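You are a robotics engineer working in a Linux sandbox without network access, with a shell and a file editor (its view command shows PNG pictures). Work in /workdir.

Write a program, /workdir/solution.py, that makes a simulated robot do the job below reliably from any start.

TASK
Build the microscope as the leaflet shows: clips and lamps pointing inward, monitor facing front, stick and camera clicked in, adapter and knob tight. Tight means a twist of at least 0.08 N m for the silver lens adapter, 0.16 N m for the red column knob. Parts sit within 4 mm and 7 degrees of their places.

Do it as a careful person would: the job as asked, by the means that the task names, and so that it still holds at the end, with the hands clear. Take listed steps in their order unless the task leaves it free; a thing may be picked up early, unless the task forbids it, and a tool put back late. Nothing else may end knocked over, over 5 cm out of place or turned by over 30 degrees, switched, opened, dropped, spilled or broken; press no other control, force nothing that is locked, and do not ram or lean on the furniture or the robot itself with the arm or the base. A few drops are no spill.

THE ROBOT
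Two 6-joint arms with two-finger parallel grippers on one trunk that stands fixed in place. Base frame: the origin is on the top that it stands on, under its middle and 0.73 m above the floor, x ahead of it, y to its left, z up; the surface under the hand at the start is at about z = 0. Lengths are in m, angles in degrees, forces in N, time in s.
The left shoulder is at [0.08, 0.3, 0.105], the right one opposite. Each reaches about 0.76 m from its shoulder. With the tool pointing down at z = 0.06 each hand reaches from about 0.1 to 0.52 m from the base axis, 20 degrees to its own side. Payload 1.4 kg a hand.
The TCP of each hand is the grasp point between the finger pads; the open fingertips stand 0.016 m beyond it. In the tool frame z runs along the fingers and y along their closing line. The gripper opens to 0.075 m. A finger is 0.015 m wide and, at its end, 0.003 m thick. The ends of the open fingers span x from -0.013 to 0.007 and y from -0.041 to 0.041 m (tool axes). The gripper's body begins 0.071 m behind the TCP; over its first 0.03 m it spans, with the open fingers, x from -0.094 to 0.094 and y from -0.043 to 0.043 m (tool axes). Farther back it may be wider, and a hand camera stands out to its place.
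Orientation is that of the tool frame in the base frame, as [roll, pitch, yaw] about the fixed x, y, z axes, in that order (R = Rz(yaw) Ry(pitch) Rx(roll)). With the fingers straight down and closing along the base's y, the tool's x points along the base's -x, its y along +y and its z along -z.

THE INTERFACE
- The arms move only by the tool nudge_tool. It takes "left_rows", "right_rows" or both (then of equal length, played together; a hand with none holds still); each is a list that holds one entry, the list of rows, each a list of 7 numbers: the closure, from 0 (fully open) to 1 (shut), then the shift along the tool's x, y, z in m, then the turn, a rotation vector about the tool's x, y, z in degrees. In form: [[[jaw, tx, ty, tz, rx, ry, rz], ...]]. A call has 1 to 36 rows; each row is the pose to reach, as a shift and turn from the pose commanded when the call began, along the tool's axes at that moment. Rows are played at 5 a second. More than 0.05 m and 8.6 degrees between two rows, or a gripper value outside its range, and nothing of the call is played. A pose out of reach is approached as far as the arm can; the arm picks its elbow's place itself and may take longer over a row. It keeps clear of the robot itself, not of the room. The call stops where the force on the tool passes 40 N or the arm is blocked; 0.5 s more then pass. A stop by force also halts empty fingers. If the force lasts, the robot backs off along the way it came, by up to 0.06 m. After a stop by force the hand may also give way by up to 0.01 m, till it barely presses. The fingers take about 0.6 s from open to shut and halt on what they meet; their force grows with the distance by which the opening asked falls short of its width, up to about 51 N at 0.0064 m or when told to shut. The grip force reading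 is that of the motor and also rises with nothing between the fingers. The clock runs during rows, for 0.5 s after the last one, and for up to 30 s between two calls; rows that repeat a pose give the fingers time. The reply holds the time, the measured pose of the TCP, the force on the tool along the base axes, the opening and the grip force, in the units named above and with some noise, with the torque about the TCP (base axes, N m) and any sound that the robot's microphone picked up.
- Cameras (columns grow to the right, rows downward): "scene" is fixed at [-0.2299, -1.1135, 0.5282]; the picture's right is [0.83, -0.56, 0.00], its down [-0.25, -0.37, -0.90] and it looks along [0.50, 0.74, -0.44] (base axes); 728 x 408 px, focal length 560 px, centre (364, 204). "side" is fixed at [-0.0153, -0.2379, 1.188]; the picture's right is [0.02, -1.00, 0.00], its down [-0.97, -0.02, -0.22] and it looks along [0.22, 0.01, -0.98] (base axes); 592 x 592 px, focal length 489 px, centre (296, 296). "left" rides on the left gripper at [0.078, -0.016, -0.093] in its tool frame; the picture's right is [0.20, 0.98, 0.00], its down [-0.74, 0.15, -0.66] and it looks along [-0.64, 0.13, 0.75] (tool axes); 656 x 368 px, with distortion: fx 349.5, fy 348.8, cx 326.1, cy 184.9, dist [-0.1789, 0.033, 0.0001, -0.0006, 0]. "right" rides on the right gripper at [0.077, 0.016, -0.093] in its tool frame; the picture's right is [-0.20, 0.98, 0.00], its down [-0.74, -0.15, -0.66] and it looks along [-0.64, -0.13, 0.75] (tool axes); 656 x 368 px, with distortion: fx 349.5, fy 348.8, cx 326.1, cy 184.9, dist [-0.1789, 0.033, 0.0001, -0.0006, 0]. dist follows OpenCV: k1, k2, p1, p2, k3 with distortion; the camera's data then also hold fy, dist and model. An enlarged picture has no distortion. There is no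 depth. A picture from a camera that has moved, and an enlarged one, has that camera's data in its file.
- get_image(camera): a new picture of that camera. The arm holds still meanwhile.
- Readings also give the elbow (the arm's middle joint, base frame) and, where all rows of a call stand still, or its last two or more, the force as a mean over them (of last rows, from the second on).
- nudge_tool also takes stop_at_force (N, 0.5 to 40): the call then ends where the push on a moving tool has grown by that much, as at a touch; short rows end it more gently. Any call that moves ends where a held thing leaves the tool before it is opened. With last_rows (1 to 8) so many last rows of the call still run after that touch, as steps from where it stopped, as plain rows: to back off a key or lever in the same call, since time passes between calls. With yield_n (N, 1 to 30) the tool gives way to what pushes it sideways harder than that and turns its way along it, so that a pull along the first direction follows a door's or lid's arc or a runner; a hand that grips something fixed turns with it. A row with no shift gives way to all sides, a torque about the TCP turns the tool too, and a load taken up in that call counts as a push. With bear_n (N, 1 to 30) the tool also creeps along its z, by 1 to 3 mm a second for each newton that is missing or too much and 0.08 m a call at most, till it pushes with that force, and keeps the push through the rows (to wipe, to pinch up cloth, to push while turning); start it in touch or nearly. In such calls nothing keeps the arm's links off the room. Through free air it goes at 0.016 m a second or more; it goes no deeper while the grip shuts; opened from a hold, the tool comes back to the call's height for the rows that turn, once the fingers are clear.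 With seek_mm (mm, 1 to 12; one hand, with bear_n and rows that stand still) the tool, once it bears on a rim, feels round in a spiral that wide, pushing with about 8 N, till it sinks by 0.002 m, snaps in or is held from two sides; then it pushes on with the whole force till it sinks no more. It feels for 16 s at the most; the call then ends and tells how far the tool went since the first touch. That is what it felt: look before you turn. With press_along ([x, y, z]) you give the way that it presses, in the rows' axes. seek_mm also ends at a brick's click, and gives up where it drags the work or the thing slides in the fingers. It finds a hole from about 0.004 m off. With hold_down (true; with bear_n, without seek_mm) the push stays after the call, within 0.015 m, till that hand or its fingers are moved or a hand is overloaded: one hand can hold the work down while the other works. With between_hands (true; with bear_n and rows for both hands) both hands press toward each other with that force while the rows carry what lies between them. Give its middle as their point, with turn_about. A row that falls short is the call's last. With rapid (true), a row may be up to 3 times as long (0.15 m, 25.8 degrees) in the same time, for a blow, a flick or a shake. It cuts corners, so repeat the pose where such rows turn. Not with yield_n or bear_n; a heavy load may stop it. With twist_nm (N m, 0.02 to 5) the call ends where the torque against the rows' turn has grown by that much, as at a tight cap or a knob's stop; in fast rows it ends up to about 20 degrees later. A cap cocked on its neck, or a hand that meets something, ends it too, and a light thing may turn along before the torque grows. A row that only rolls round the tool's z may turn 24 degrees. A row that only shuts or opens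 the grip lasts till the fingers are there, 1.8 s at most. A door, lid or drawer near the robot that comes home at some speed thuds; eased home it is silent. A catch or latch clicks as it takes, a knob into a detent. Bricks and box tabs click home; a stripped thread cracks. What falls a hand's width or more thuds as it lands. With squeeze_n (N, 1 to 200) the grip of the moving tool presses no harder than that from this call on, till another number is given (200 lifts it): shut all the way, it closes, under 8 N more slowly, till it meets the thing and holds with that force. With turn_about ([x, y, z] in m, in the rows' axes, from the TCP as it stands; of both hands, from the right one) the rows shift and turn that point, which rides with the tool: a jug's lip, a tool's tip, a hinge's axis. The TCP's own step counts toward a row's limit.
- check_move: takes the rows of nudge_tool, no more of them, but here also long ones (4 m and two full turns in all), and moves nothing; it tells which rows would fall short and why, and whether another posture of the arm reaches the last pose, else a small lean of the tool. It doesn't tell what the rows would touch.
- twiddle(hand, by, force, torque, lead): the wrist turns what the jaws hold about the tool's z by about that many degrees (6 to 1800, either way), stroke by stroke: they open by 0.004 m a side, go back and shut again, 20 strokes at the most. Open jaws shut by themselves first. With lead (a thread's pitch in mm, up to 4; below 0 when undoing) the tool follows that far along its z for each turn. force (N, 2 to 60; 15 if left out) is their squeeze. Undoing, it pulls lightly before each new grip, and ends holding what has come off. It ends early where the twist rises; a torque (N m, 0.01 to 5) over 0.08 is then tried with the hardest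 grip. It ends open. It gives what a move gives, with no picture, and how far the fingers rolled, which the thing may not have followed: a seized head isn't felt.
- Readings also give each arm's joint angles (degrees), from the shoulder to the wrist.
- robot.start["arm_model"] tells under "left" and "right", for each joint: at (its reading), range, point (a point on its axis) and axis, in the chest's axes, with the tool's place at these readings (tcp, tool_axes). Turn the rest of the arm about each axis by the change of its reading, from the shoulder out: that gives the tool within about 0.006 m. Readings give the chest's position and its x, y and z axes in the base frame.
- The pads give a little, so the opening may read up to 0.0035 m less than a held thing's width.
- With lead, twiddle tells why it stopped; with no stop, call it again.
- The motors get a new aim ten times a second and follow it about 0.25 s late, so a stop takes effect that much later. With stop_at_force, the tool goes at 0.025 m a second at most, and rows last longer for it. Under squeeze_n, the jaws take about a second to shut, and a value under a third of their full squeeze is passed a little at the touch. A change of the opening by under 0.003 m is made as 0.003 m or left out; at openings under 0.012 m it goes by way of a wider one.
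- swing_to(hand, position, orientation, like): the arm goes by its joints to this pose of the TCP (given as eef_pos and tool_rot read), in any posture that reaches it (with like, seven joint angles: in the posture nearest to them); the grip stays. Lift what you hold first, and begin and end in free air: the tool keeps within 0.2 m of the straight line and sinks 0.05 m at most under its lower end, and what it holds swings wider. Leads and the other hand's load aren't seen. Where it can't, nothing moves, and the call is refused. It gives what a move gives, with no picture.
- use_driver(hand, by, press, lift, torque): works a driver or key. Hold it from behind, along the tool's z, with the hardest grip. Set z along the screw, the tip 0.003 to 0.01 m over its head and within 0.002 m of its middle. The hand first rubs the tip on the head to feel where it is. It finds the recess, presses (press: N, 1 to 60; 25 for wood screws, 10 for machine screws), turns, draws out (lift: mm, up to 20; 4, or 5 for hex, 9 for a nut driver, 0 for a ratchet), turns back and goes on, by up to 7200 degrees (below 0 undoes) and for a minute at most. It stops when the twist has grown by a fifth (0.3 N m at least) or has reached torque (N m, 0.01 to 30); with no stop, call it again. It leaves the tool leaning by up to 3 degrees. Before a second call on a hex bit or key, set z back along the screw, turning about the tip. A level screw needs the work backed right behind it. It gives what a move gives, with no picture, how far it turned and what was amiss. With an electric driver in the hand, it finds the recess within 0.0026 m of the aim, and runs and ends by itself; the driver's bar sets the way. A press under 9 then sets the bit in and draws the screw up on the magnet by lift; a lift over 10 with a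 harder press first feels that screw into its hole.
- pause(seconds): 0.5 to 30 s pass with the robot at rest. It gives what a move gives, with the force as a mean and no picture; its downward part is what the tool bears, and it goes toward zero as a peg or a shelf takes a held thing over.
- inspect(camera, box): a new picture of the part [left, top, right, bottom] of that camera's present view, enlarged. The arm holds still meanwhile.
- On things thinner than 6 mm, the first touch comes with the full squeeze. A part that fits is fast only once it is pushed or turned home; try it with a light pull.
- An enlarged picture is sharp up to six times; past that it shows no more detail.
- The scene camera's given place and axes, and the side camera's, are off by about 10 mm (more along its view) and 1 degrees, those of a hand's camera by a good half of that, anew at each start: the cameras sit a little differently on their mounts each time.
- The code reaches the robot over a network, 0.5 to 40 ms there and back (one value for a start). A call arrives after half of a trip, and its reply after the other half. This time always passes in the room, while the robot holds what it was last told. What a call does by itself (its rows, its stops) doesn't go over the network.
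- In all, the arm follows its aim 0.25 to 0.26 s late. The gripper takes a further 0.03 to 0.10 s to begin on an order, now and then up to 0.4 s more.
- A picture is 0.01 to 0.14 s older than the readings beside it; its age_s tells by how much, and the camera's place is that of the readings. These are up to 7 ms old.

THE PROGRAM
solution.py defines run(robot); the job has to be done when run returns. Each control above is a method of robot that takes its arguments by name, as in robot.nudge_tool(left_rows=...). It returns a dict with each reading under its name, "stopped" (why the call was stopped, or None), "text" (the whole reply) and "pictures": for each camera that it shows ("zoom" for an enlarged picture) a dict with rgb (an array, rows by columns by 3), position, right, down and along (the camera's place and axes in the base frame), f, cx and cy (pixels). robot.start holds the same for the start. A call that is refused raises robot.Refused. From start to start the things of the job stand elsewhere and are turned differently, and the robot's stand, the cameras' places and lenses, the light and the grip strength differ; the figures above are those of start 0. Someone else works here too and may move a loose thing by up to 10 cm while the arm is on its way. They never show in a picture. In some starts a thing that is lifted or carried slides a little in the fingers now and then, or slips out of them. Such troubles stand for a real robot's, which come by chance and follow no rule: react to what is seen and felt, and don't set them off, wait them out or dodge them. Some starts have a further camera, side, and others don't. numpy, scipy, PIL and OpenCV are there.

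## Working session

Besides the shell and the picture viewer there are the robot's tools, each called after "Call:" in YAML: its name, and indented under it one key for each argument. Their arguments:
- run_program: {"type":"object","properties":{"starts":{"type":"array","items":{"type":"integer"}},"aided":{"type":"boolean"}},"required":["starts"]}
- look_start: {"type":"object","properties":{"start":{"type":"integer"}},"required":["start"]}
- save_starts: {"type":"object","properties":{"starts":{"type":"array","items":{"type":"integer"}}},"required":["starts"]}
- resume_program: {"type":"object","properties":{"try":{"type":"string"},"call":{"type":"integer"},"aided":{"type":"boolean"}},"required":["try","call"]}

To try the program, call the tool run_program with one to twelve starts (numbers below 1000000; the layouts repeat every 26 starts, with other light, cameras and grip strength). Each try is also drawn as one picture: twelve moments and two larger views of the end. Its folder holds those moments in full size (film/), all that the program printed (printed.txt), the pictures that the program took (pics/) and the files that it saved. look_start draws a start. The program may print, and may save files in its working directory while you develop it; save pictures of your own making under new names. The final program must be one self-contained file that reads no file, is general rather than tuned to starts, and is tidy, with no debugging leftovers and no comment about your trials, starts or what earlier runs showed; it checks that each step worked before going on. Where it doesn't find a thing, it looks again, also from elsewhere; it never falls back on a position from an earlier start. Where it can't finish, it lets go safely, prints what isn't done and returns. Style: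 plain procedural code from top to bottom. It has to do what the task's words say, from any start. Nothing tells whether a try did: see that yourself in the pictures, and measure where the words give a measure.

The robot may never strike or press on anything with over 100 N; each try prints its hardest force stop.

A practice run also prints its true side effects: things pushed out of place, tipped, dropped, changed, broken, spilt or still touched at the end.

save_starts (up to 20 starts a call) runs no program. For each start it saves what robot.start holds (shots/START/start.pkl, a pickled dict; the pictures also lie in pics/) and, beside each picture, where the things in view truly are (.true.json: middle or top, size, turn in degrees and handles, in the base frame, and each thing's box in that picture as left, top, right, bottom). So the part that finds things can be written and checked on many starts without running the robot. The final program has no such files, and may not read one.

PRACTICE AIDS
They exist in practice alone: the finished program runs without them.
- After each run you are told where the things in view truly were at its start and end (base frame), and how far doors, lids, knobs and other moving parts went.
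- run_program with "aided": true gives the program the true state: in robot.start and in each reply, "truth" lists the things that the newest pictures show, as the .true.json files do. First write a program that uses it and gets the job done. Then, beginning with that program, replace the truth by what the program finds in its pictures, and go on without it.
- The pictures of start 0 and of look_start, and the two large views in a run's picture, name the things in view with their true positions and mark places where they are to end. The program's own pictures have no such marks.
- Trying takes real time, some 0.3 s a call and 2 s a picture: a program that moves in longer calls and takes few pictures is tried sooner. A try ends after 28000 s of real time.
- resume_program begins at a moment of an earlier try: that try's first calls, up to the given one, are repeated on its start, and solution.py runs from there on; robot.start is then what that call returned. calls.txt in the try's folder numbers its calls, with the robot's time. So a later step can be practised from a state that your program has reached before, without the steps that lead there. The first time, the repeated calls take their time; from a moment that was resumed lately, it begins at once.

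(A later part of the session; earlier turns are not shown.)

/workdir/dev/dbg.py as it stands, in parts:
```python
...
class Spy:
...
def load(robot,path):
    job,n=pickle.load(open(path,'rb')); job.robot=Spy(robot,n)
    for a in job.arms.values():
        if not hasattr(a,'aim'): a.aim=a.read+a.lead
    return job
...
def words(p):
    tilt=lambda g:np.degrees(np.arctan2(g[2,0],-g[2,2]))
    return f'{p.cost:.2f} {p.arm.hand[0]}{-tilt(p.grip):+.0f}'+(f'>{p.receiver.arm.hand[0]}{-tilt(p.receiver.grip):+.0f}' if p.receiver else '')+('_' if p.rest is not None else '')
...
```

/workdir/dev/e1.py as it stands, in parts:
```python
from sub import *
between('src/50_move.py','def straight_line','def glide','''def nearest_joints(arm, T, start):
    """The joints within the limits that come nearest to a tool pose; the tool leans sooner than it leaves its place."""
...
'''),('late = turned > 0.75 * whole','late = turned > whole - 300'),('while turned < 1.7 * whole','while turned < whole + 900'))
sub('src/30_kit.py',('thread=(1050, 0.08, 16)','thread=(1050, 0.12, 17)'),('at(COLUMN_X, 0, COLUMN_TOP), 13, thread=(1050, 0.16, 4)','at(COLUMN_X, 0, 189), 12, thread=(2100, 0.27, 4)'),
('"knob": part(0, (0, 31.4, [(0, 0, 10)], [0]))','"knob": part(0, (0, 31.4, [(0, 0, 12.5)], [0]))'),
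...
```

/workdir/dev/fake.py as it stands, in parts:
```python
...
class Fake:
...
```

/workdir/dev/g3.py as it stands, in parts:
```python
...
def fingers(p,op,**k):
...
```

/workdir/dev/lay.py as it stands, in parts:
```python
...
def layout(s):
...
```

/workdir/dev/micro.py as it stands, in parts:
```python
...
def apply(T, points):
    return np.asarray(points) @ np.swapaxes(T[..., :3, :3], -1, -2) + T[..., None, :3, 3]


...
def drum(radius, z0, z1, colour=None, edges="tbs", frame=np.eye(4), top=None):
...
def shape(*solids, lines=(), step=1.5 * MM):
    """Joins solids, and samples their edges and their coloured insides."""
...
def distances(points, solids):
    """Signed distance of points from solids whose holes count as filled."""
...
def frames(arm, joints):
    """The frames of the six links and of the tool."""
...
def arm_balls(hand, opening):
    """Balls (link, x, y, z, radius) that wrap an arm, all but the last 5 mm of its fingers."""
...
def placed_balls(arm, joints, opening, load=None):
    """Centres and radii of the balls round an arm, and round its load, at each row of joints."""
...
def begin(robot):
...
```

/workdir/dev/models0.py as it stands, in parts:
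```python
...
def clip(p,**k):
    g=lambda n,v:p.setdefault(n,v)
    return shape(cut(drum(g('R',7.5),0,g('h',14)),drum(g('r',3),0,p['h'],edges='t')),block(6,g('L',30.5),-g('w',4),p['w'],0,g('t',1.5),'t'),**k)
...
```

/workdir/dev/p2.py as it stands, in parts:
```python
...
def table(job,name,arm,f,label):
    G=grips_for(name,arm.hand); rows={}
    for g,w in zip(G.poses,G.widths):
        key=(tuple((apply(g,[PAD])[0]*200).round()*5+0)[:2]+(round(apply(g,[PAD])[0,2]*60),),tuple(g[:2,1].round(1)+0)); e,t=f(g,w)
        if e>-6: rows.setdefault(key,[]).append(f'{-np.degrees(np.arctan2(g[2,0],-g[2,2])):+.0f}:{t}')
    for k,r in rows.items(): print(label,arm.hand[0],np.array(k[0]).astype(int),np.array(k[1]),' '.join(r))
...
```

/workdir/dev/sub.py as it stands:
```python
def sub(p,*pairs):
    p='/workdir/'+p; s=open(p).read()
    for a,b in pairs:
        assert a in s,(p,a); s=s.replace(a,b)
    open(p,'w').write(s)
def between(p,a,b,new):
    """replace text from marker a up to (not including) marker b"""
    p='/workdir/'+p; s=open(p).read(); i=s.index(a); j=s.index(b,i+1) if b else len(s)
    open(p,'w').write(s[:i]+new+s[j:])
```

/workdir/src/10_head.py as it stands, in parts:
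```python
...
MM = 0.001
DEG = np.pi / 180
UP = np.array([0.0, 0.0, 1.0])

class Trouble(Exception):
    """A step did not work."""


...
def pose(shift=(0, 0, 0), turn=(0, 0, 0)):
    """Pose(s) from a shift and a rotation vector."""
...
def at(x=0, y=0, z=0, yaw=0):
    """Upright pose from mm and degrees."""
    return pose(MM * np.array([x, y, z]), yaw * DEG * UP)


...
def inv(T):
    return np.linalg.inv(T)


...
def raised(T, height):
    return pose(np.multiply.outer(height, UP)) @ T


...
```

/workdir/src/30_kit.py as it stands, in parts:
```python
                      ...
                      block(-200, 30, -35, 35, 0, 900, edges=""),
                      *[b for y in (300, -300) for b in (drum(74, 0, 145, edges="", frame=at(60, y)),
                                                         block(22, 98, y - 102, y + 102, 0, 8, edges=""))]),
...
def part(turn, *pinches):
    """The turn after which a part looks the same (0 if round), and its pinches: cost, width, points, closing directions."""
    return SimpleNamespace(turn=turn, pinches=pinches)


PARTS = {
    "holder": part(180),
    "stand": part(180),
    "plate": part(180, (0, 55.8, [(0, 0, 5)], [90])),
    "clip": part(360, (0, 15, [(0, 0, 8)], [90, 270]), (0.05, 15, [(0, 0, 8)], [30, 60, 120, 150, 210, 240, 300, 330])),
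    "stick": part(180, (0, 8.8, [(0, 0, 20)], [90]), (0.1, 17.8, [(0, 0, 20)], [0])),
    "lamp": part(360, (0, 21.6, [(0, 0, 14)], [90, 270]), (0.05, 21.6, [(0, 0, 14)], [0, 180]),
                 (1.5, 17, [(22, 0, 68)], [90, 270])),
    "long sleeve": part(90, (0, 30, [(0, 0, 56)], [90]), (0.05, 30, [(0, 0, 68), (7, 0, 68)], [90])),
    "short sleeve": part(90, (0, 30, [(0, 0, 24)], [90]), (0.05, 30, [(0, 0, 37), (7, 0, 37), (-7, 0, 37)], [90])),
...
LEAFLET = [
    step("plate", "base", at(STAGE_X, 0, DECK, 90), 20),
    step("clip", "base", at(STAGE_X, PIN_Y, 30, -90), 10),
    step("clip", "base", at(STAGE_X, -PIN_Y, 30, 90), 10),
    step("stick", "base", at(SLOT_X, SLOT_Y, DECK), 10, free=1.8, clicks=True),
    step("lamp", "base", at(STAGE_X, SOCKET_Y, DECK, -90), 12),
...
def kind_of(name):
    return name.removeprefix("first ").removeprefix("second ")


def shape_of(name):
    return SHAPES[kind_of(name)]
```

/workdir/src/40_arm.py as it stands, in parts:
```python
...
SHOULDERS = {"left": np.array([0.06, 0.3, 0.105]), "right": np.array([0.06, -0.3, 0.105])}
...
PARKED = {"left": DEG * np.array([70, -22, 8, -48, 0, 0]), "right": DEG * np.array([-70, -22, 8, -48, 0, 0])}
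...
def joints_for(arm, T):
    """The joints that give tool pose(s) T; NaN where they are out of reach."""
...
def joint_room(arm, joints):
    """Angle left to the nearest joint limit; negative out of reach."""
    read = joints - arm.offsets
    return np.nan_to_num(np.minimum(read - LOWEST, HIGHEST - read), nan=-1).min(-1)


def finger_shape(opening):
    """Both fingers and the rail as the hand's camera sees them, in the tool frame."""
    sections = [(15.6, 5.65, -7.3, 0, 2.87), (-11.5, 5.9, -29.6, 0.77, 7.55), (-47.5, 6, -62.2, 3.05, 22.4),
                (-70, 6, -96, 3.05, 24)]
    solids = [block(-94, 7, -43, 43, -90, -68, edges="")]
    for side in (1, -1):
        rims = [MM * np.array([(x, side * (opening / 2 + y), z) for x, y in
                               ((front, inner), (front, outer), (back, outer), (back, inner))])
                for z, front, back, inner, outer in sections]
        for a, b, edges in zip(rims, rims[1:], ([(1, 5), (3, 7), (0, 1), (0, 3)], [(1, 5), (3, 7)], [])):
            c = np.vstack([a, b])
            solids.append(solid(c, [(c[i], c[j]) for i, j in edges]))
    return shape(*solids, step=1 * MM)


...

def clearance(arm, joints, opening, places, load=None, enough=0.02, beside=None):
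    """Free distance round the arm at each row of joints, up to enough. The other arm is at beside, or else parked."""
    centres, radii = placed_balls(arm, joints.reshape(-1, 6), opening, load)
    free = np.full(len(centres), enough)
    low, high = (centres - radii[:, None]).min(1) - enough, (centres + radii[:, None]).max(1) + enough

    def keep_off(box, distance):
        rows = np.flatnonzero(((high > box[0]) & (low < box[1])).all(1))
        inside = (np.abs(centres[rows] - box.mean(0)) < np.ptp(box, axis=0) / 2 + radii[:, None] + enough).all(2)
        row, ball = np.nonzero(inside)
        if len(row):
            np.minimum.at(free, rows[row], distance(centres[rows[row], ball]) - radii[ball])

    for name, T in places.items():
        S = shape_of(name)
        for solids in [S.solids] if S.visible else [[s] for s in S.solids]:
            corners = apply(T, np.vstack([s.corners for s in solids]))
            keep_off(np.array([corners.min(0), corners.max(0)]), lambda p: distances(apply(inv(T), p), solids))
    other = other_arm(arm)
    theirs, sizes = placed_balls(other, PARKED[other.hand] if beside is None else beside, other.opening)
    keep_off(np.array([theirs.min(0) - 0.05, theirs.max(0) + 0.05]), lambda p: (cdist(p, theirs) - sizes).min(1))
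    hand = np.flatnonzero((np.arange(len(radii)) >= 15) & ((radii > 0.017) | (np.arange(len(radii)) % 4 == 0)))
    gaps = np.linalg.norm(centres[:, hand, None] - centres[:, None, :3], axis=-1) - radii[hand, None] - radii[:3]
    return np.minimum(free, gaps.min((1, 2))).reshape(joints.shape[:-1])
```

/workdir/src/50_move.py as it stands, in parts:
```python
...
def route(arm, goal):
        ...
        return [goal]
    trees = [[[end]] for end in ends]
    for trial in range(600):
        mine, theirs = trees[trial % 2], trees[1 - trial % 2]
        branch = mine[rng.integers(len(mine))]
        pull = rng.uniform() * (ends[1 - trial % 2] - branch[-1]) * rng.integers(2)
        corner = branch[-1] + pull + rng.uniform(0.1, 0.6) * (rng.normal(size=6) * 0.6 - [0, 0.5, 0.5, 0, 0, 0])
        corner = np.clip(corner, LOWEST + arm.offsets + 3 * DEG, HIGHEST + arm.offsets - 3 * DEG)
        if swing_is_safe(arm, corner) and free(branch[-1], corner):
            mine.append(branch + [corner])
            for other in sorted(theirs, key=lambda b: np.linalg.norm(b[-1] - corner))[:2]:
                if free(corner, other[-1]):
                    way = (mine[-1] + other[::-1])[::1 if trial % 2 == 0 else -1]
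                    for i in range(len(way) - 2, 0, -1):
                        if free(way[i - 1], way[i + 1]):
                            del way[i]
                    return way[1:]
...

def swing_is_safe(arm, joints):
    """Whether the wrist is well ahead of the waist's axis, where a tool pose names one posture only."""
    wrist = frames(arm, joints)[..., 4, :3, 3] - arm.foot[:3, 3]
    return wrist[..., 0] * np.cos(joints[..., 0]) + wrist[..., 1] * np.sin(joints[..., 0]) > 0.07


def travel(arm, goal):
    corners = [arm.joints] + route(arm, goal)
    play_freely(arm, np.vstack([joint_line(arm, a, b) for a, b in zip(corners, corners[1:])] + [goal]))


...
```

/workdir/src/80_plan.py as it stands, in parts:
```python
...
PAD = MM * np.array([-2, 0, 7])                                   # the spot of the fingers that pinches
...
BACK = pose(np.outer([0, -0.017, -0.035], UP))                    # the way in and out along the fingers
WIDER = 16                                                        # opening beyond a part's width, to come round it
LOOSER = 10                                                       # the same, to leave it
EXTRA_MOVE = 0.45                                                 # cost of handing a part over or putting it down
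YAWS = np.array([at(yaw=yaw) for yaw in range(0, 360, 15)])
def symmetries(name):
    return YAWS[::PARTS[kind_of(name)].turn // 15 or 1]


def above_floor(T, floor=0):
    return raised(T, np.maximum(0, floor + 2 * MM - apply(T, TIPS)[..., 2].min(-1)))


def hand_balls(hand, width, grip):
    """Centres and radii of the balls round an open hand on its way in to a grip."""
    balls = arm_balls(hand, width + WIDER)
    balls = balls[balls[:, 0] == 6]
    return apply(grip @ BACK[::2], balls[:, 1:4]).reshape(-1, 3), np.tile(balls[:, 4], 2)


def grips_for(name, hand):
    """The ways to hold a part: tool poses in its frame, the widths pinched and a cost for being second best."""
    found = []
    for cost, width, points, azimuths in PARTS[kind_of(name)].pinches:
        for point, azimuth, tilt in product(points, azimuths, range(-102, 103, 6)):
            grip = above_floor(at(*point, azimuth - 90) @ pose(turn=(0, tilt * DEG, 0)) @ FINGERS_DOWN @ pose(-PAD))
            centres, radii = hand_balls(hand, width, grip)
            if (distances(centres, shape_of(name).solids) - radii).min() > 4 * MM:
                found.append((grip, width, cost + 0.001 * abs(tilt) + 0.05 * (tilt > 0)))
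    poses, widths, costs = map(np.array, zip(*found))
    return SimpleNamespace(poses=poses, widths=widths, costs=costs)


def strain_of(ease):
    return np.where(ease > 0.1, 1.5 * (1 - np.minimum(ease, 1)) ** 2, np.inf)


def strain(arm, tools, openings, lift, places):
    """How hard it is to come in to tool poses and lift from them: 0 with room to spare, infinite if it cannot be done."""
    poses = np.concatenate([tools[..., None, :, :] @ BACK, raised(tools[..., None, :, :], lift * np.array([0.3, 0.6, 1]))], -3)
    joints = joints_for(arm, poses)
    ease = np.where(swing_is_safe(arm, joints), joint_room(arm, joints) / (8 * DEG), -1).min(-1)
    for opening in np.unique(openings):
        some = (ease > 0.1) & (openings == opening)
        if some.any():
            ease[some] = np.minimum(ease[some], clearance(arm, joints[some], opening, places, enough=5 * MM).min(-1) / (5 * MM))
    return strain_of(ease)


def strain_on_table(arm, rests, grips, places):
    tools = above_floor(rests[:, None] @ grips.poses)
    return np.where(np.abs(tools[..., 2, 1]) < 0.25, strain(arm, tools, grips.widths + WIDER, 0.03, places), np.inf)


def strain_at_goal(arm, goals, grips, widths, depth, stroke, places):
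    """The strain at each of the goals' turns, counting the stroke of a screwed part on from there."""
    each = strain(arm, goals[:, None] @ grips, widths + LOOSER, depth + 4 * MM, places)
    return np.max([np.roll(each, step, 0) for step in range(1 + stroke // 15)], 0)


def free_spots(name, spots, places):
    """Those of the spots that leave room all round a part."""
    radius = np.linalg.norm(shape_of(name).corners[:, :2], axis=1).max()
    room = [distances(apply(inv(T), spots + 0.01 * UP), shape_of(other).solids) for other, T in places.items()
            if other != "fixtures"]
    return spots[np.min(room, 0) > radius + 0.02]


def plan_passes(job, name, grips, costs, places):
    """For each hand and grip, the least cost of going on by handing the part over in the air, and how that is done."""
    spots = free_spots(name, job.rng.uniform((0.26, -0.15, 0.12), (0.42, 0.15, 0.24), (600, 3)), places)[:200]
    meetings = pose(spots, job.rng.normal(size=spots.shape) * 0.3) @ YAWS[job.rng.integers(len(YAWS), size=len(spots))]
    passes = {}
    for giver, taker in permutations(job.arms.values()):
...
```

```bash
cd /workdir/dev; cat > u1.py <<'E'
from fake import *
from scipy.optimize import differential_evolution
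job=begin(Spy(Fake(10))); arm=job.arms['left']
D=pickle.load(open('/workdir/runs/027_start10/checks.pkl','rb'))
q=np.array([d[0] for d in D]); bad=np.array(['short' in d[1] for d in D]); print([d[1] for d in D if 'short' in d[1]][:3])
c,rad=placed_balls(arm,q,30); B=arm_balls('left',30)
groups={'wrist':(B[:,0]==3)|(B[:,0]==4),'barrel':(B[:,0]==6)&(B[:,4]>0.03),'motor':(B[:,0]==6)&(B[:,4]==0.024),'rail':(B[:,0]==6)&(B[:,4]==0.016),'stick':(B[:,0]==6)&(B[:,4]==0.012),'cam':(B[:,0]==6)&(B[:,4]==0.02),'finger':(B[:,0]==6)&(B[:,4]<0.0115)}
p=c-[0.06,0.3,0]; r=np.hypot(p[...,0],p[...,1])
for h in (0.07,0.105,0.145):
  d=np.hypot(r,np.maximum(0,p[...,2]-h))-rad; print('h',h)
  for g,k in groups.items():
    v=d[:,k].min(1)/MM; print('  ',g,'lowest accepted',np.sort(v[~bad])[:6].round())
# mast
dm=distances(c.reshape(-1,3),SHAPES['fixtures'].solids[1:3]).reshape(c.shape[:2])-rad; print('mast',np.sort(dm[~bad].min(1))[:5],(dm[bad].min(1)<0.03).sum())
d=np.hypot(r,np.maximum(0,p[...,2]-0.105))-rad; near=d[:,11:].min(1)/MM; k=d[:,11:].argmin(1)+11; name=np.array([next(g for g in groups if groups[g][i]) for i in k])
for g in groups:
    s=name==g; print(g,'ok',np.sort(near[s&~bad]).round()[:14],'bad',np.sort(near[s&bad]).round()[-14:])
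# versus upper arm
F=frames(arm,q); L=np.einsum('nij,nbj->nbi',inv(F[:,1])[:,:3,:3],c)+inv(F[:,1])[:,None,:3,3]; du=(np.hypot(np.hypot(L[...,0],L[...,1]),L[...,2]-np.clip(L[...,2],0,0.264))-rad)[:,11:].min(1)/MM
print('upper ok',np.sort(du[~bad])[:10].round()); s=bad&(near>62); print(np.c_[near[s],du[s],c[s,k[s],2]/MM].round(),name[s])
E
python3 u1.py
```

```text
["left hand would fall short: row 1 (row 1: the arm would meet the robot's body; short by 0.021 m and 5.0 degrees; no clear posture reaches the last pose from here; it does with the tool turned by [-12.0, 1.0, -9.0] degrees about the base axes)", "left hand would fall short: row 1 (row 1: the arm would meet the robot's body; short by 0.037 m and 10.0 degrees; no clear posture reaches the last pose from here; it does with the tool turned by [-11.0, 11.0, 1.0] degrees about the base axes)", "left hand would fall short: row 1 (row 1: the arm would meet the robot's body; short by 0.034 m and 2.0 degrees; no clear posture reaches the last pose from here; it does with the tool turned by [29.0, 4.0, 6.0] degrees about the base axes)"]
h 0.07
   wrist lowest accepted [76. 77. 86. 86. 89. 90.]
   barrel lowest accepted [74. 79. 84. 85. 85. 89.]
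   motor lowest accepted [104. 113. 115. 118. 120. 121.]
   rail lowest accepted [63. 67. 70. 74. 76. 78.]
   stick lowest accepted [70. 70. 72. 73. 76. 78.]
   cam lowest accepted [60. 62. 62. 62. 65. 65.]
   finger lowest accepted [66. 66. 68. 71. 71. 72.]
h 0.105
   wrist lowest accepted [50. 54. 58. 61. 64. 65.]
   barrel lowest accepted [56. 57. 64. 65. 66. 68.]
   motor lowest accepted [ 95. 106. 107. 108. 110. 111.]
   rail lowest accepted [63. 64. 67. 67. 68. 73.]
   stick lowest accepted [59. 63. 68. 72. 73. 73.]
   cam lowest accepted [54. 58. 58. 60. 61. 62.]
   finger lowest accepted [66. 66. 68. 71. 71. 72.]
h 0.145
   wrist lowest accepted [21. 26. 28. 31. 33. 33.]
   barrel lowest accepted [42. 44. 49. 50. 51. 51.]
   motor lowest accepted [ 93.  96. 103. 107. 107. 108.]
   rail lowest accepted [56. 58. 60. 63. 64. 64.]
   stick lowest accepted [49. 52. 53. 55. 55. 58.]
   cam lowest accepted [27. 34. 38. 39. 40. 41.]
   finger lowest accepted [62. 66. 66. 68. 69. 69.]
mast [-0.02  -0.002  0.001  0.004  0.005] 9
wrist ok [50. 54. 58. 61. 64. 65. 65. 67. 69. 69. 70. 72. 72. 73.] bad []
barrel ok [] bad []
motor ok [] bad []
rail ok [64. 67. 68. 73. 74. 76. 81. 83. 85. 88. 88. 89. 89. 89.] bad [65. 66. 67. 68. 69. 70. 71. 72. 75. 83. 84. 86. 87. 87.]
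stick ok [] bad [22. 35. 38. 49. 50.]
cam ok [54. 58. 58. 60. 61. 62. 62. 63. 63. 63. 64. 64. 64. 65.] bad [65. 65. 65. 66. 66. 69. 71. 74. 74. 78. 83. 86. 87. 89.]
finger ok [66. 66. 68. 71. 71. 72. 73. 74. 76. 79. 80. 83. 84. 84.] bad [73. 76. 76. 77. 77. 78. 80. 81. 82. 82. 83. 89. 93. 93.]
upper ok [32. 33. 34. 34. 34. 35. 36. 36. 37. 38.]
[[ 73.  54. 103.]
 [ 77.  58. 139.]
 [ 66.  47. 102.]
 [ 70.  52. 139.]
 [ 89.  85.  49.]
 [ 65.  50.  95.]
 [ 67.  60.  26.]
 [ 67.  51. 133.]
 [ 74.  22. 186.]
 [ 89.  69. 121.]
 [ 83.  64.  90.]
 [ 63.  43. 104.]
 [ 80.  55. 119.]
 [ 86.  25. 198.]
 [ 82.  64. 143.]
 [ 64.  46. 148.]
 [ 83.  35. 201.]
 [ 78.  61. 145.]
 [ 66.  47. 121.]
 [ 82.  63.  70.]
 [ 62.  42. 115.]
 [ 83.  66.  96.]
 [ 64.  59.  66.]
 [ 64.  46.  89.]
 [ 65.  45. 138.]
 [ 65.  53.  75.]
 [ 87.  71. 139.]
 [ 67.  50. 142.]
 [ 65.  28. 186.]
 [ 69.  50.  94.]
 [ 73.  63.  36.]
 [ 93.  90.  32.]
 [ 68.  48. 122.]
 [ 64.  45. 118.]
 [ 65.  29. 166.]
 [ 81.  63. 114.]
 [ 66.  42. 177.]
 [ 65.  45. 113.]
 [ 77.  62. 147.]
 [ 65.  60.  48.]
 [ 87.  48. 128.]
 [ 63.  53. 107.]
 [ 73.  56. 145.]
 [ 68.  50. 127.]
 [ 73.  59.  60.]
 [ 76.  41. 143.]
 [ 65.  33. 179.]
 [ 84.  66. 137.]
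 [ 63.  24. 180.]
 [ 78.  17. 193.]
 [ 67.  21.  57.]
 [ 72.  52. 111.]
 [ 66.  65.  51.]
 [ 72.  52. 114.]
 [ 66.  24.  49.]
 [ 67.  50. 111.]
 [ 71.  53. 108.]
 [ 70.  36.  42.]
 [ 93.  77.  43.]
 [ 69.  24. 163.]
 [ 74.  41. 150.]
 [ 76.  57.  50.]
 [ 87.  73.  89.]
 [ 71.  10. 193.]
 [ 75.  56. 122.]
 [ 86.  68. 153.]] ['finger' 'finger' 'rail' 'rail' 'cam' 'rail' 'finger' 'finger' 'cam' 'finger' 'finger' 'cam' 'finger' 'cam' 'finger' 'cam' 'cam' 'finger' 'finger' 'finger' 'cam' 'rail'
 'finger' 'cam' 'cam' 'cam' 'cam' 'rail' 'cam' 'rail' 'finger' 'finger' 'finger' 'cam' 'cam' 'finger' 'cam' 'rail' 'finger' 'finger' 'rail' 'cam' 'finger' 'rail'
 'finger' 'finger' 'cam' 'rail' 'cam' 'cam' 'finger' 'rail' 'cam' 'finger' 'finger' 'finger' 'rail' 'finger' 'finger' 'cam' 'cam' 'finger' 'rail' 'cam' 'rail' 'rail']
```

```bash
cd /workdir/dev; cat > u1.py <<'E'
from fake import *
from scipy.optimize import minimize
job=begin(Spy(Fake(10))); arm=job.arms['left']
D=pickle.load(open('/workdir/runs/027_start10/checks.pkl','rb'))
q=np.array([d[0] for d in D]); bad=np.array(['short' in d[1] for d in D])
c,rad=placed_balls(arm,q,30); dm=(distances(c.reshape(-1,3),SHAPES['fixtures'].solids[1:3]).reshape(c.shape[:2])-rad).min(1); keep=dm>0.04; q=q[keep]; bad=bad[keep]
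F=frames(arm,q); T=F[:,6]; U=inv(F[:,1])
def gap(x):
    x=np.array(x)*MM
    P=np.array([x[0:3],x[4:7]*[1,1,1],x[4:7]*[1,-1,1],x[8:11],x[8:11]*[1,-1,1],x[12:15],x[12:15]*[1,-1,1]]); R=x[[3,7,7,11,11,15,15]]
    W=apply(T,P); p=W-[0.06,0.3,0]
    d1=np.hypot(np.hypot(p[...,0],p[...,1]),p[...,2]-np.clip(p[...,2],x[16],x[17]))-R
    L=apply(U,W); d2=np.hypot(np.hypot(L[...,0],L[...,1]),L[...,2]-np.clip(L[...,2],0,0.264))-R+x[18]
    return np.minimum(d1,d2)/MM
x0=np.array([81,-17,-101,85, 0,15,0,70, -40,25,-40,85, -10,30,-80,85, 20,70, 20.])
best=None
for k in range(6):
    xs=x0+np.random.default_rng(k).normal(size=len(x0))*5
    for w in (5,2,1): xs=minimize(lambda x:np.logaddexp(0,np.where(bad,1,-1)*gap(x).min(1)/w).sum()+1e-3*((x-x0)**2).sum(),xs,method='BFGS').x
    g=gap(xs); e=(g.min(1)<0)!=bad; print(e.sum(),xs.round(),np.sort(np.abs(g.min(1)[e])).round()[-8:],np.bincount(g.argmin(1)[bad]))
E
python3 u1.py
```

```text
35 [  77.  -19. -114.   80.   -7.   29.  -18.   83.  -43.   28.  -37.   89.   -9.   32.  -56.   95.   20.   65.   15.] [ 5.  6.  6.  6.  7.  9. 11. 28.] [129  11  11   0   1  38  30]
36 [  77.  -19. -114.   80.    4.   35.  -12.   70.  -29.   24.  -22.   90.   -9.   32.  -56.   95.   20.   65.   15.] [ 5.  6.  6.  6.  7.  9. 10. 28.] [129   8   8   1   3  40  31]
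36 [  77.  -19. -114.   80.    4.   35.  -12.   71.  -29.   24.  -23.   90.  -10.   32.  -56.   95.   20.   66.   15.] [ 5.  6.  6.  6.  7.  9. 10. 28.] [129   8   8   1   3  40  31]
40 [  77.  -19. -113.   80.    4.   35.  -12.   71.  -10.   34.  -54.   94.   -1.   21.  -74.   86.   20.   66.   15.] [ 5.  6.  6.  6.  6. 10. 10. 28.] [129   8   8  36  33   5   1]
24 [  86.  -20. -105.   81.    3.   17.    7.   71.  -29.   26.  -23.   93.   -6.   42.  -49.   89.   20.   99.   28.] [ 3.  3.  4.  5.  5.  7.  8. 27.] [126   6   4   1   3  43  37]
36 [  77.  -19. -114.   80.    4.   35.  -12.   71.  -30.   25.  -22.   89.  -10.   32.  -56.   95.   20.   66.   15.] [ 5.  6.  6.  6.  7.  9. 10. 28.] [129   8   8   1   3  40  31]
```

```bash
cd /workdir/dev; cp -r ../src ../tmp/src_1200; cat > e2.py <<'E'
from sub import *
between('src/50_move.py','def swing_is_safe','def travel','')
sub('src/40_arm.py',('''def finger_shape''','''def swing_is_safe(joints):
    """Whether the wrist is well ahead of the waist's axis, where a tool pose names one posture only."""
    upper, fore, hand = np.moveaxis(np.cumsum(joints[..., 1:4], -1), -1, 0)
    return 0.02 + 0.264 * np.sin(upper) + 0.245 * np.cos(fore) + 0.06 * np.sin(fore) - 0.074 * np.sin(hand) > 0.07


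def finger_shape'''),
('''    hand = np.flatnonzero((np.arange(len(radii)) >= 15) & ((radii > 0.017) | (np.arange(len(radii)) % 4 == 0)))
    gaps = np.linalg.norm(centres[:, hand, None] - centres[:, None, :3], axis=-1) - radii[hand, None] - radii[:3]
    return np.minimum(free, gaps.min((1, 2))).reshape(joints.shape[:-1])
''','''    return np.minimum(free.reshape(joints.shape[:-1]), own_clearance(arm, joints, opening))
'''),
('''def clearance(arm''','''def own_clearance(arm, joints, opening):
    """How far the hand is from the distance that the robot keeps to its feet and to its upper arm."""
    guards = MM * np.array([(86, 20 if arm.hand == "right" else -20, -105, 82)] + [
        (x, side * (opening / 2 + y), z, keep) for side in (1, -1)
        for x, y, z, keep in ((3, 2, 7, 71), (-29, 11, -23, 93), (-6, 27, -49, 90))])
    F = frames(arm, joints)
    centres = apply(F[..., 6, :, :], guards[:, :3])
    feet = [(centres - shoulder, -0.085, 0, 0) for shoulder in SHOULDERS.values()]
    return np.min([np.linalg.norm(p - np.clip(p[..., 2:], low, high) * UP, axis=-1) - guards[:, 3] + slimmer
                   for p, low, high, slimmer in feet + [(apply(inv(F[..., 1, :, :]), centres), 0, 0.264, 0.022)]], (0, -1))


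def clearance(arm'''),
('''    centres, radii = placed_balls(arm, joints.reshape(-1, 6), opening, load)
    free =''','''    if joints.size > 12000:
        return np.concatenate([clearance(arm, half, opening, places, load, enough, beside) for half in np.array_split(joints, 2)])
    centres, radii = placed_balls(arm, joints.reshape(-1, 6), opening, load)
    free ='''))
sub('src/30_kit.py',('drum(74, 0, 145, edges="", frame=at(60, y))','drum(56, 0, 150, edges="", frame=at(60, y))'),
('(0.05, 30, [(0, 0, 68), (7, 0, 68)], [90])','(0.05, 30, [(0, 0, 68), (7, 0, 68), (0, 0, 73)], [90])'),
('''                 (1.5, 17, [(22, 0, 68)], [90, 270])),''','''                 (0.5, 6.2, [(0, 0, 38), (0, 0, 50)], range(0, 360, 30))),'''))
for f in ('50_move','70_look','80_plan'):
    s=open(f'/workdir/src/{f}.py').read().replace('swing_is_safe(arm, ','swing_is_safe('); open(f'/workdir/src/{f}.py','w').write(s)
for f in ('dbg','p4'):
    s=open(f'/workdir/dev/{f}.py').read().replace('swing_is_safe(arm,','swing_is_safe('); open(f'/workdir/dev/{f}.py','w').write(s)

between('src/80_plan.py','def strain_of',None,'''def strain_of(ease):
    return np.where(ease > 0.1, 1.5 * (1 - np.minimum(ease, 1)) ** 2, np.inf)


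def strain(arm, tools, openings, places, lift, lean=0):
    """How hard it is to come in to tool poses and lift from them: 0 with room to spare, infinite if it cannot be done.

    On its way in the tool may lean a little to spare a joint, and on its way up by lean degrees."""
    shares = np.array([0.3, 0.6, 1])
    ease = np.where(joint_room(arm, joints_for(arm, tools)) > 0, 1.0, -1)
    tools, openings, near = tools[ease > 0, None], np.broadcast_to(openings, ease.shape)[ease > 0], ease > 0
    joints = joints_for(arm, np.concatenate([tools @ BACK, raised(tools, lift * shares)], 1))
    room = joint_room(arm, joints) / DEG + np.r_[0, 3, 6, lean * shares]
    each = np.where(swing_is_safe(joints), room / 8, -1).min(1)
    for opening in np.unique(openings):
        some = (each > 0.1) & (openings == opening)
        if some.any():
            each[some] = np.minimum(each[some], clearance(arm, joints[some], opening, places, enough=5 * MM).min(1) / (5 * MM))
    ease[near] = each
    return strain_of(ease)


def twisted(grips, twist):
    """Grips that come in turned by some degrees about the vertical; a light part turns with the closing fingers."""
    pinch = apply(grips, [PAD])[..., 0, :]
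    return pose(pinch) @ at(yaw=twist) @ pose(-pinch) @ grips


def strain_on_table(arm, rests, grips, places, twist=0):
    tools = above_floor(rests[:, None] @ twisted(grips.poses, twist))
    tools[np.abs(tools[..., 2, 1]) > 0.25] = np.nan
    return strain(arm, tools, grips.widths + WIDER + abs(twist), places, 0.03, 5) + abs(twist) / 20


def strain_at_goal(arm, goals, grips, widths, step, places):
    """The strain at each of the goals' turns, counting the stroke of a screwed part on from there."""
    each = strain(arm, goals[:, None] @ grips, widths + LOOSER, places, step.depth + 4 * MM)
    return np.max([np.roll(each, turn, 0) for turn in range(1 + step.stroke // 15)], 0)


def has_room(name, poses, places, margin):
    """At which poses a part keeps a margin to all else but the table."""
    S = shape_of(name)
    skin = apply(poses, np.vstack([S.corners[::2], S.inside[::2]])).reshape(-1, 3)
    gaps = [distances(apply(inv(T), skin), shape_of(other).solids[other == "fixtures":]) for other, T in places.items()]
    return np.min(gaps, 0).reshape(len(poses), -1).min(1) > margin


def by_passing(job, name, grips, costs, places):
    """For each hand and grip, the least cost of going on by handing the part over in the air, and how that is done."""
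    spots = job.rng.uniform((0.26, -0.15, 0.12), (0.42, 0.15, 0.24), (500, 3))
    leans = job.rng.normal(size=spots.shape) * job.rng.choice((0.25, 0.7), (len(spots), 1))
    meetings = pose(spots, leans) @ YAWS[job.rng.integers(len(YAWS), size=len(spots))]
    meetings, found = meetings[has_room(name, meetings, places, 0.03)][:260], {}
    for giver, taker in permutations(job.arms.values()):
        give, take, after = grips[giver.hand], grips[taker.hand], costs[taker.hand]
        best, moves = found[giver.hand] = np.full(len(give.poses), np.inf), np.full(len(give.poses), None)
        giving = np.full((len(meetings), len(best)), np.nan)
        hands = [hand_balls(giver.hand, width, grip) for width, grip in zip(give.widths, give.poses)]
        chosen = [j for j in np.argsort(after + job.rng.uniform(0, 0.1, len(after)))[:16] if np.isfinite(after[j])]
        for j, turn in product(chosen, symmetries(name)[::max(1, len(symmetries(name)) // 4)]):
            grip, width = turn @ take.poses[j], take.widths[j]
            receiving = strain(taker, meetings @ grip, width + WIDER, places, 0.02)
            new = (receiving < 0.3) & np.isnan(giving[:, 0])
            giving[new] = strain(giver, meetings[new, None] @ give.poses, give.widths + WIDER, places, 0.02)
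            both = np.nan_to_num(giving, nan=np.inf, posinf=np.inf) + receiving[:, None] + after[j] + EXTRA_MOVE
            centres, radii = hand_balls(taker.hand, width, grip)
            for i in np.flatnonzero(both.min(0) < np.minimum(best, costs[giver.hand])):
                gap = (cdist(hands[i][0], centres) - hands[i][1][:, None] - radii).min()
                cost = both[:, i].min() + strain_of(gap / (10 * MM))
                if cost < best[i]:
                    best[i] = cost
                    moves[i] = Record(taker=taker, grip=grip, width=width, place=meetings[both[:, i].argmin()])
    return found


def by_resting(job, name, grips, costs, places, later):
    """The same for putting the part down, to be taken anew when things stand at their later places."""
    found = {hand: (np.full(len(g.poses), np.inf), np.full(len(g.poses), None)) for hand, g in grips.items()}
    if shape_of(name).corners[:, 2].min() < -MM or min(c.min() for c in costs.values()) == np.inf:
        return found
    spots, tried = job.rng.uniform((0.18, -0.65, 0), (0.45, 0.6, 0), (150, 3)), 0
    for spot in [job.places[name][:3, 3] * (1, 1, 0), *spots]:
        rests = pose(spot) @ YAWS
        free = has_room(name, rests, places, 0.025)
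        if free.mean() < 0.25:
            continue
        retaking = {hand: strain_on_table(job.arms[hand], rests, g, later) for hand, g in grips.items()}
        after = np.min([(retaking[hand] + costs[hand] + g.costs / 5).min(1) for hand, g in grips.items()], 0)
        after = np.tile(after.reshape(len(symmetries(name)), -1).min(0), len(symmetries(name)))
        for hand, (best, moves) in found.items():
            putting = retaking[hand] if later is places else strain_on_table(job.arms[hand], rests, grips[hand], places)
            total = putting + np.where(free, after, np.inf)[:, None] + EXTRA_MOVE
            for i in np.flatnonzero(total.min(0) < best):
                best[i], moves[i] = total[:, i].min(), Record(taker=None, place=rests[total[:, i].argmin()])
        tried += 1
        if tried == 10:
            break
    return found


def holder_of(job, name):
    return next((arm for arm in job.arms.values() if arm.load and arm.load.name == name), None)


def strain_to_take(job, name, grips, places):
    """For each hand the cost of each grip on a lying part, by twist, by the part's turn and by grip."""
    rests, others = places[name] @ symmetries(name), {other: T for other, T in places.items() if other != name}
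    return {hand: np.array([strain_on_table(job.arms[hand], rests, g, others, twist) for twist in twists_for(name)]) + g.costs / 5
            for hand, g in grips.items()}


def twists_for(name):
    return (0, 7, -7, 14, -14, 21, -21) if name == "monitor" else (0,)


def plan_moves(job, name, step, later=None):
    """How to take a part so that it can go into its seat, and what to do with it first where no one grasp does well.

    Given the places that things will have later, the plan is to put the part down where it will be easy to take."""
    places = {other: T for other, T in job.places.items() if other != name}
    then = {other: T for other, T in later.items() if other != name} if later else places
    grips, holder, turns = {hand: grips_for(kind_of(name), hand) for hand in job.arms}, holder_of(job, name), symmetries(name)
    if holder:
        g = grips[holder.hand]
        grips[holder.hand] = Record(poses=np.r_[[inv(holder.load.pose)], g.poses], widths=np.r_[holder.load.width, g.widths],
                                    costs=np.r_[0, g.costs])
        taking = {holder.hand: np.r_[0, g.costs + np.inf][None, None]}
    else:
        taking = strain_to_take(job, name, grips, job.places)
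    goals = then[step.parent] @ step.seat @ turns
    costs = {hand: strain_at_goal(job.arms[hand], goals, g.poses, g.widths, step, then).min(0) + g.costs
             for hand, g in grips.items()}
    moves = {hand: np.full(len(g.poses), None) for hand, g in grips.items()}
    for count in range(1, 5):
        if not later and min((taking[hand] + costs[hand]).min() for hand in taking) < 0.2 + EXTRA_MOVE * min(count, 2.5):
            break
        found = by_passing(job, name, grips, costs, then) if count % 2 else by_resting(job, name, grips, costs, places, then)
        for hand, (new, how) in found.items():
            better = (new < costs[hand]) | bool(later and count == 2)
            costs[hand], moves[hand] = np.where(better, new, costs[hand]), np.where(better, how, moves[hand])
        if later and count == 2:
            break
    hand = min(taking, key=lambda hand: (taking[hand] + costs[hand]).min())
    total = taking[hand] + costs[hand]
    twist, turn, i = np.unravel_index(total.argmin(), total.shape)
    return Record(cost=total.min(), arm=job.arms[hand], name=name, place=job.places[name] @ turns[turn], move=moves[hand][i],
                  grip=grips[hand].poses[i], width=grips[hand].widths[i], twist=twists_for(name)[twist])


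def waiting(job, step, done=None):
    """The parts that could serve for a step."""
    return [name for name in job.places if kind_of(name) == step.kind and name not in (job.done if done is None else done)]


def places_after(job, count):
    """Where things will be once so many steps are done."""
    places, done = dict(job.places), list(job.done)
    for step in LEAFLET[len(done):count]:
        done.append(waiting(job, step, done)[0])
        places[done[-1]] = places[step.parent] @ step.seat
    return places


def shut_in(job):
    """The parts of later steps that the next step would make much harder to take, each with the number of its step."""
    now = len(job.done)
    for number, step in enumerate(LEAFLET):
        if step.kind != LEAFLET[now].kind and number > now and len(waiting(job, step)) == 1:
            name, = waiting(job, step)
            grips = {hand: grips_for(step.kind, hand) for hand in job.arms}

            def least(count):
                return min(costs.min() for costs in strain_to_take(job, name, grips, places_after(job, count)).values())

            if least(number) > 0.3 and min(least(number), least(now + 1)) > least(now) + 0.25:
                yield name, number
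''')
sub('src/80_plan.py',('''def grips_for(name, hand):''','''@lru_cache(None)
def grips_for(kind, hand):'''),('in PARTS[kind_of(name)].pinches','in PARTS[kind].pinches'),('shape_of(name).solids) - radii','SHAPES[kind].solids) - radii'))
sub('src/10_head.py',('''class Trouble(Exception):''','''class Record(SimpleNamespace):
    """A bundle of values that can serve as a key."""
    __hash__, __eq__ = object.__hash__, object.__eq__


class Trouble(Exception):'''))
import glob
for f in glob.glob('/workdir/src/[2-9]*.py'):
    s=open(f).read().replace('SimpleNamespace(','Record('); open(f,'w').write(s)
E
python3 e2.py; sh build.sh; cat > p1.py <<'E'
from lay import *
BASES=pickle.load(open('/workdir/dev/bases.pkl','rb'))
def scene(s):
    job=begin(Spy(Fake(s))); del job.places['anything']; L=layout(s); job.places['base']=job.places['surroundings']=BASES[s]
    lamps=sorted((L['first lamp'],L['second lamp']),key=lambda T:T[1,3]); L['first lamp'],L['second lamp']=lamps
    job.places.update(L); job.places['holder']=lamps[0]@at(z=-18); job.places['stand']=L['monitor']@at(z=-5)
    for a in job.arms.values(): a.joints=PARKED[a.hand]
    return job
if __name__=='__main__':
  for s in map(int,sys.argv[1:]):
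    job=scene(s); t=time.time(); line=f'{s:2d} '
    for st in LEAFLET:
        for name,k in shut_in(job):
            p=plan_moves(job,name,LEAFLET[k],places_after(job,k)); line+=f'[{name[:3]} {words(p)}]'
            if np.isfinite(p.cost): job.places[name]=p.move.place
        goal=job.places[st.parent]@st.seat
        p=min((plan_moves(job,n,st) for n in waiting(job,st)),key=lambda p:p.cost); name=p.name
        line+=st.kind[:3]+(' '+words(p) if p.cost>0.25 else '')
        if p.move and not p.move.taker and np.isfinite(p.cost): job.places[name]=p.move.place; line+=' '+words(plan_moves(job,name,st))
        line+='|'; job.places[name]=goal; job.done.append(name)
    print(line,round(time.time()-t),__import__('resource').getrusage(0).ru_maxrss//1024,flush=True)
E
python3 - <<'E'
from sub import *
between('dev/dbg.py','def words','def steps','''def words(p):
    tilt=lambda g:np.degrees(np.arctan2(g[2,0],-g[2,2]))
    return f'{p.cost:.2f} {p.arm.hand[0]}{-tilt(p.grip):+.0f}'+(f'~{p.twist}' if p.twist else '')+('' if not p.move else f'>{p.move.taker.hand[0]}{-tilt(p.move.grip):+.0f}' if p.move.taker else '_')
''')
E
(python3 p1.py 0 2 5 7 10 11 > /workdir/tmp/pa.txt 2>&1 &  python3 p1.py 13 15 18 19 21 23 > /workdir/tmp/pb.txt 2>&1; wait); cat /workdir/tmp/pa.txt /workdir/tmp/pb.txt
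```

```text
 0 pla|cli|cli|sti|lam|lam|lon 0.64 r+54|foc|len|ada|cam|sho|bra 0.59 r+0>l+90|kno|mon 1.10 r+66_ 0.66 r+6>l+96| 27 236
 2 pla|cli|cli|sti|lam|lam|lon 0.46 r+54|foc|len|ada|[mon 1.11 r+48_]cam|sho|bra 0.59 r+0>l+90|kno|mon 0.65 r+0>l+96| 47 276
 5 pla|cli|cli|sti|lam|lam|lon|foc|len|ada|cam|sho|bra 0.68 r-6>l+72|kno|mon 1.09 r+30_ 0.64 r+18>l+84| 24 276
 7 pla|cli|cli 0.75 r+18|sti|lam|lam|lon 0.54 r+54|foc|len|[bra 1.09 r+0_]ada|cam|sho|bra 0.58 r+18>l+78|kno|mon 1.10 r+36_ 0.65 r+0>l+96| 50 284
10 pla|cli|cli inf l+102|sti|lam|lam 1.09 r+66>l-42|lon|foc|len|ada|cam|sho|bra|kno|mon 0.54 r+30_ 0.08 l+66| 62 284
11 pla|cli|cli|sti|lam|lam|lon|foc|len|ada|cam|sho|bra 0.59 r+0>l+90|kno|mon 1.85 r-60~7_ 1.02 r+0>l+102| 37 284
13 pla|cli|cli|sti|lam|lam|lon 0.44 r+54|foc|len|ada|cam|sho|bra 0.58 r-12>l+72|kno|mon 1.46 r+66~7_ 0.65 r+0>l+96| 59 233
15 pla|cli|cli|sti|lam|lam|lon 0.86 r+54|foc|len|ada|cam|sho|bra 0.59 r+0>l+90|kno|mon 1.10 r+30_ 0.64 r+0>l+90| 30 280
18 pla|cli|cli|sti|lam|lam 1.09 r+66>l-42|lon|foc|len 0.64 r-30|ada|cam|sho|bra|kno|mon 0.68 r-6>l+84| 13 280
19 pla|cli|cli|sti|lam|lam|lon 0.44 r+54|foc 0.50 r+0_ 0.05 r+42|len|ada|cam|sho|bra 0.59 r+0>l+90|kno|mon 1.10 r+42_ 0.65 r+0>l+96| 34 283
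21 pla|cli|cli|sti|lam|lam 1.09 r+66>l-42|lon|foc|len 0.68 r-30|ada|cam|sho|bra 0.44 r+30|kno|mon 0.63 r-6>l+72| 16 283
23 pla|cli|cli|sti|lam|lam|lon 0.59 r+54|foc 0.50 r+0_ 0.05 r+42|len|ada|cam|sho|bra 0.59 r+0>l+90|kno|mon 1.47 r+72~7_ 0.65 r+6>l+96| 50 283
```

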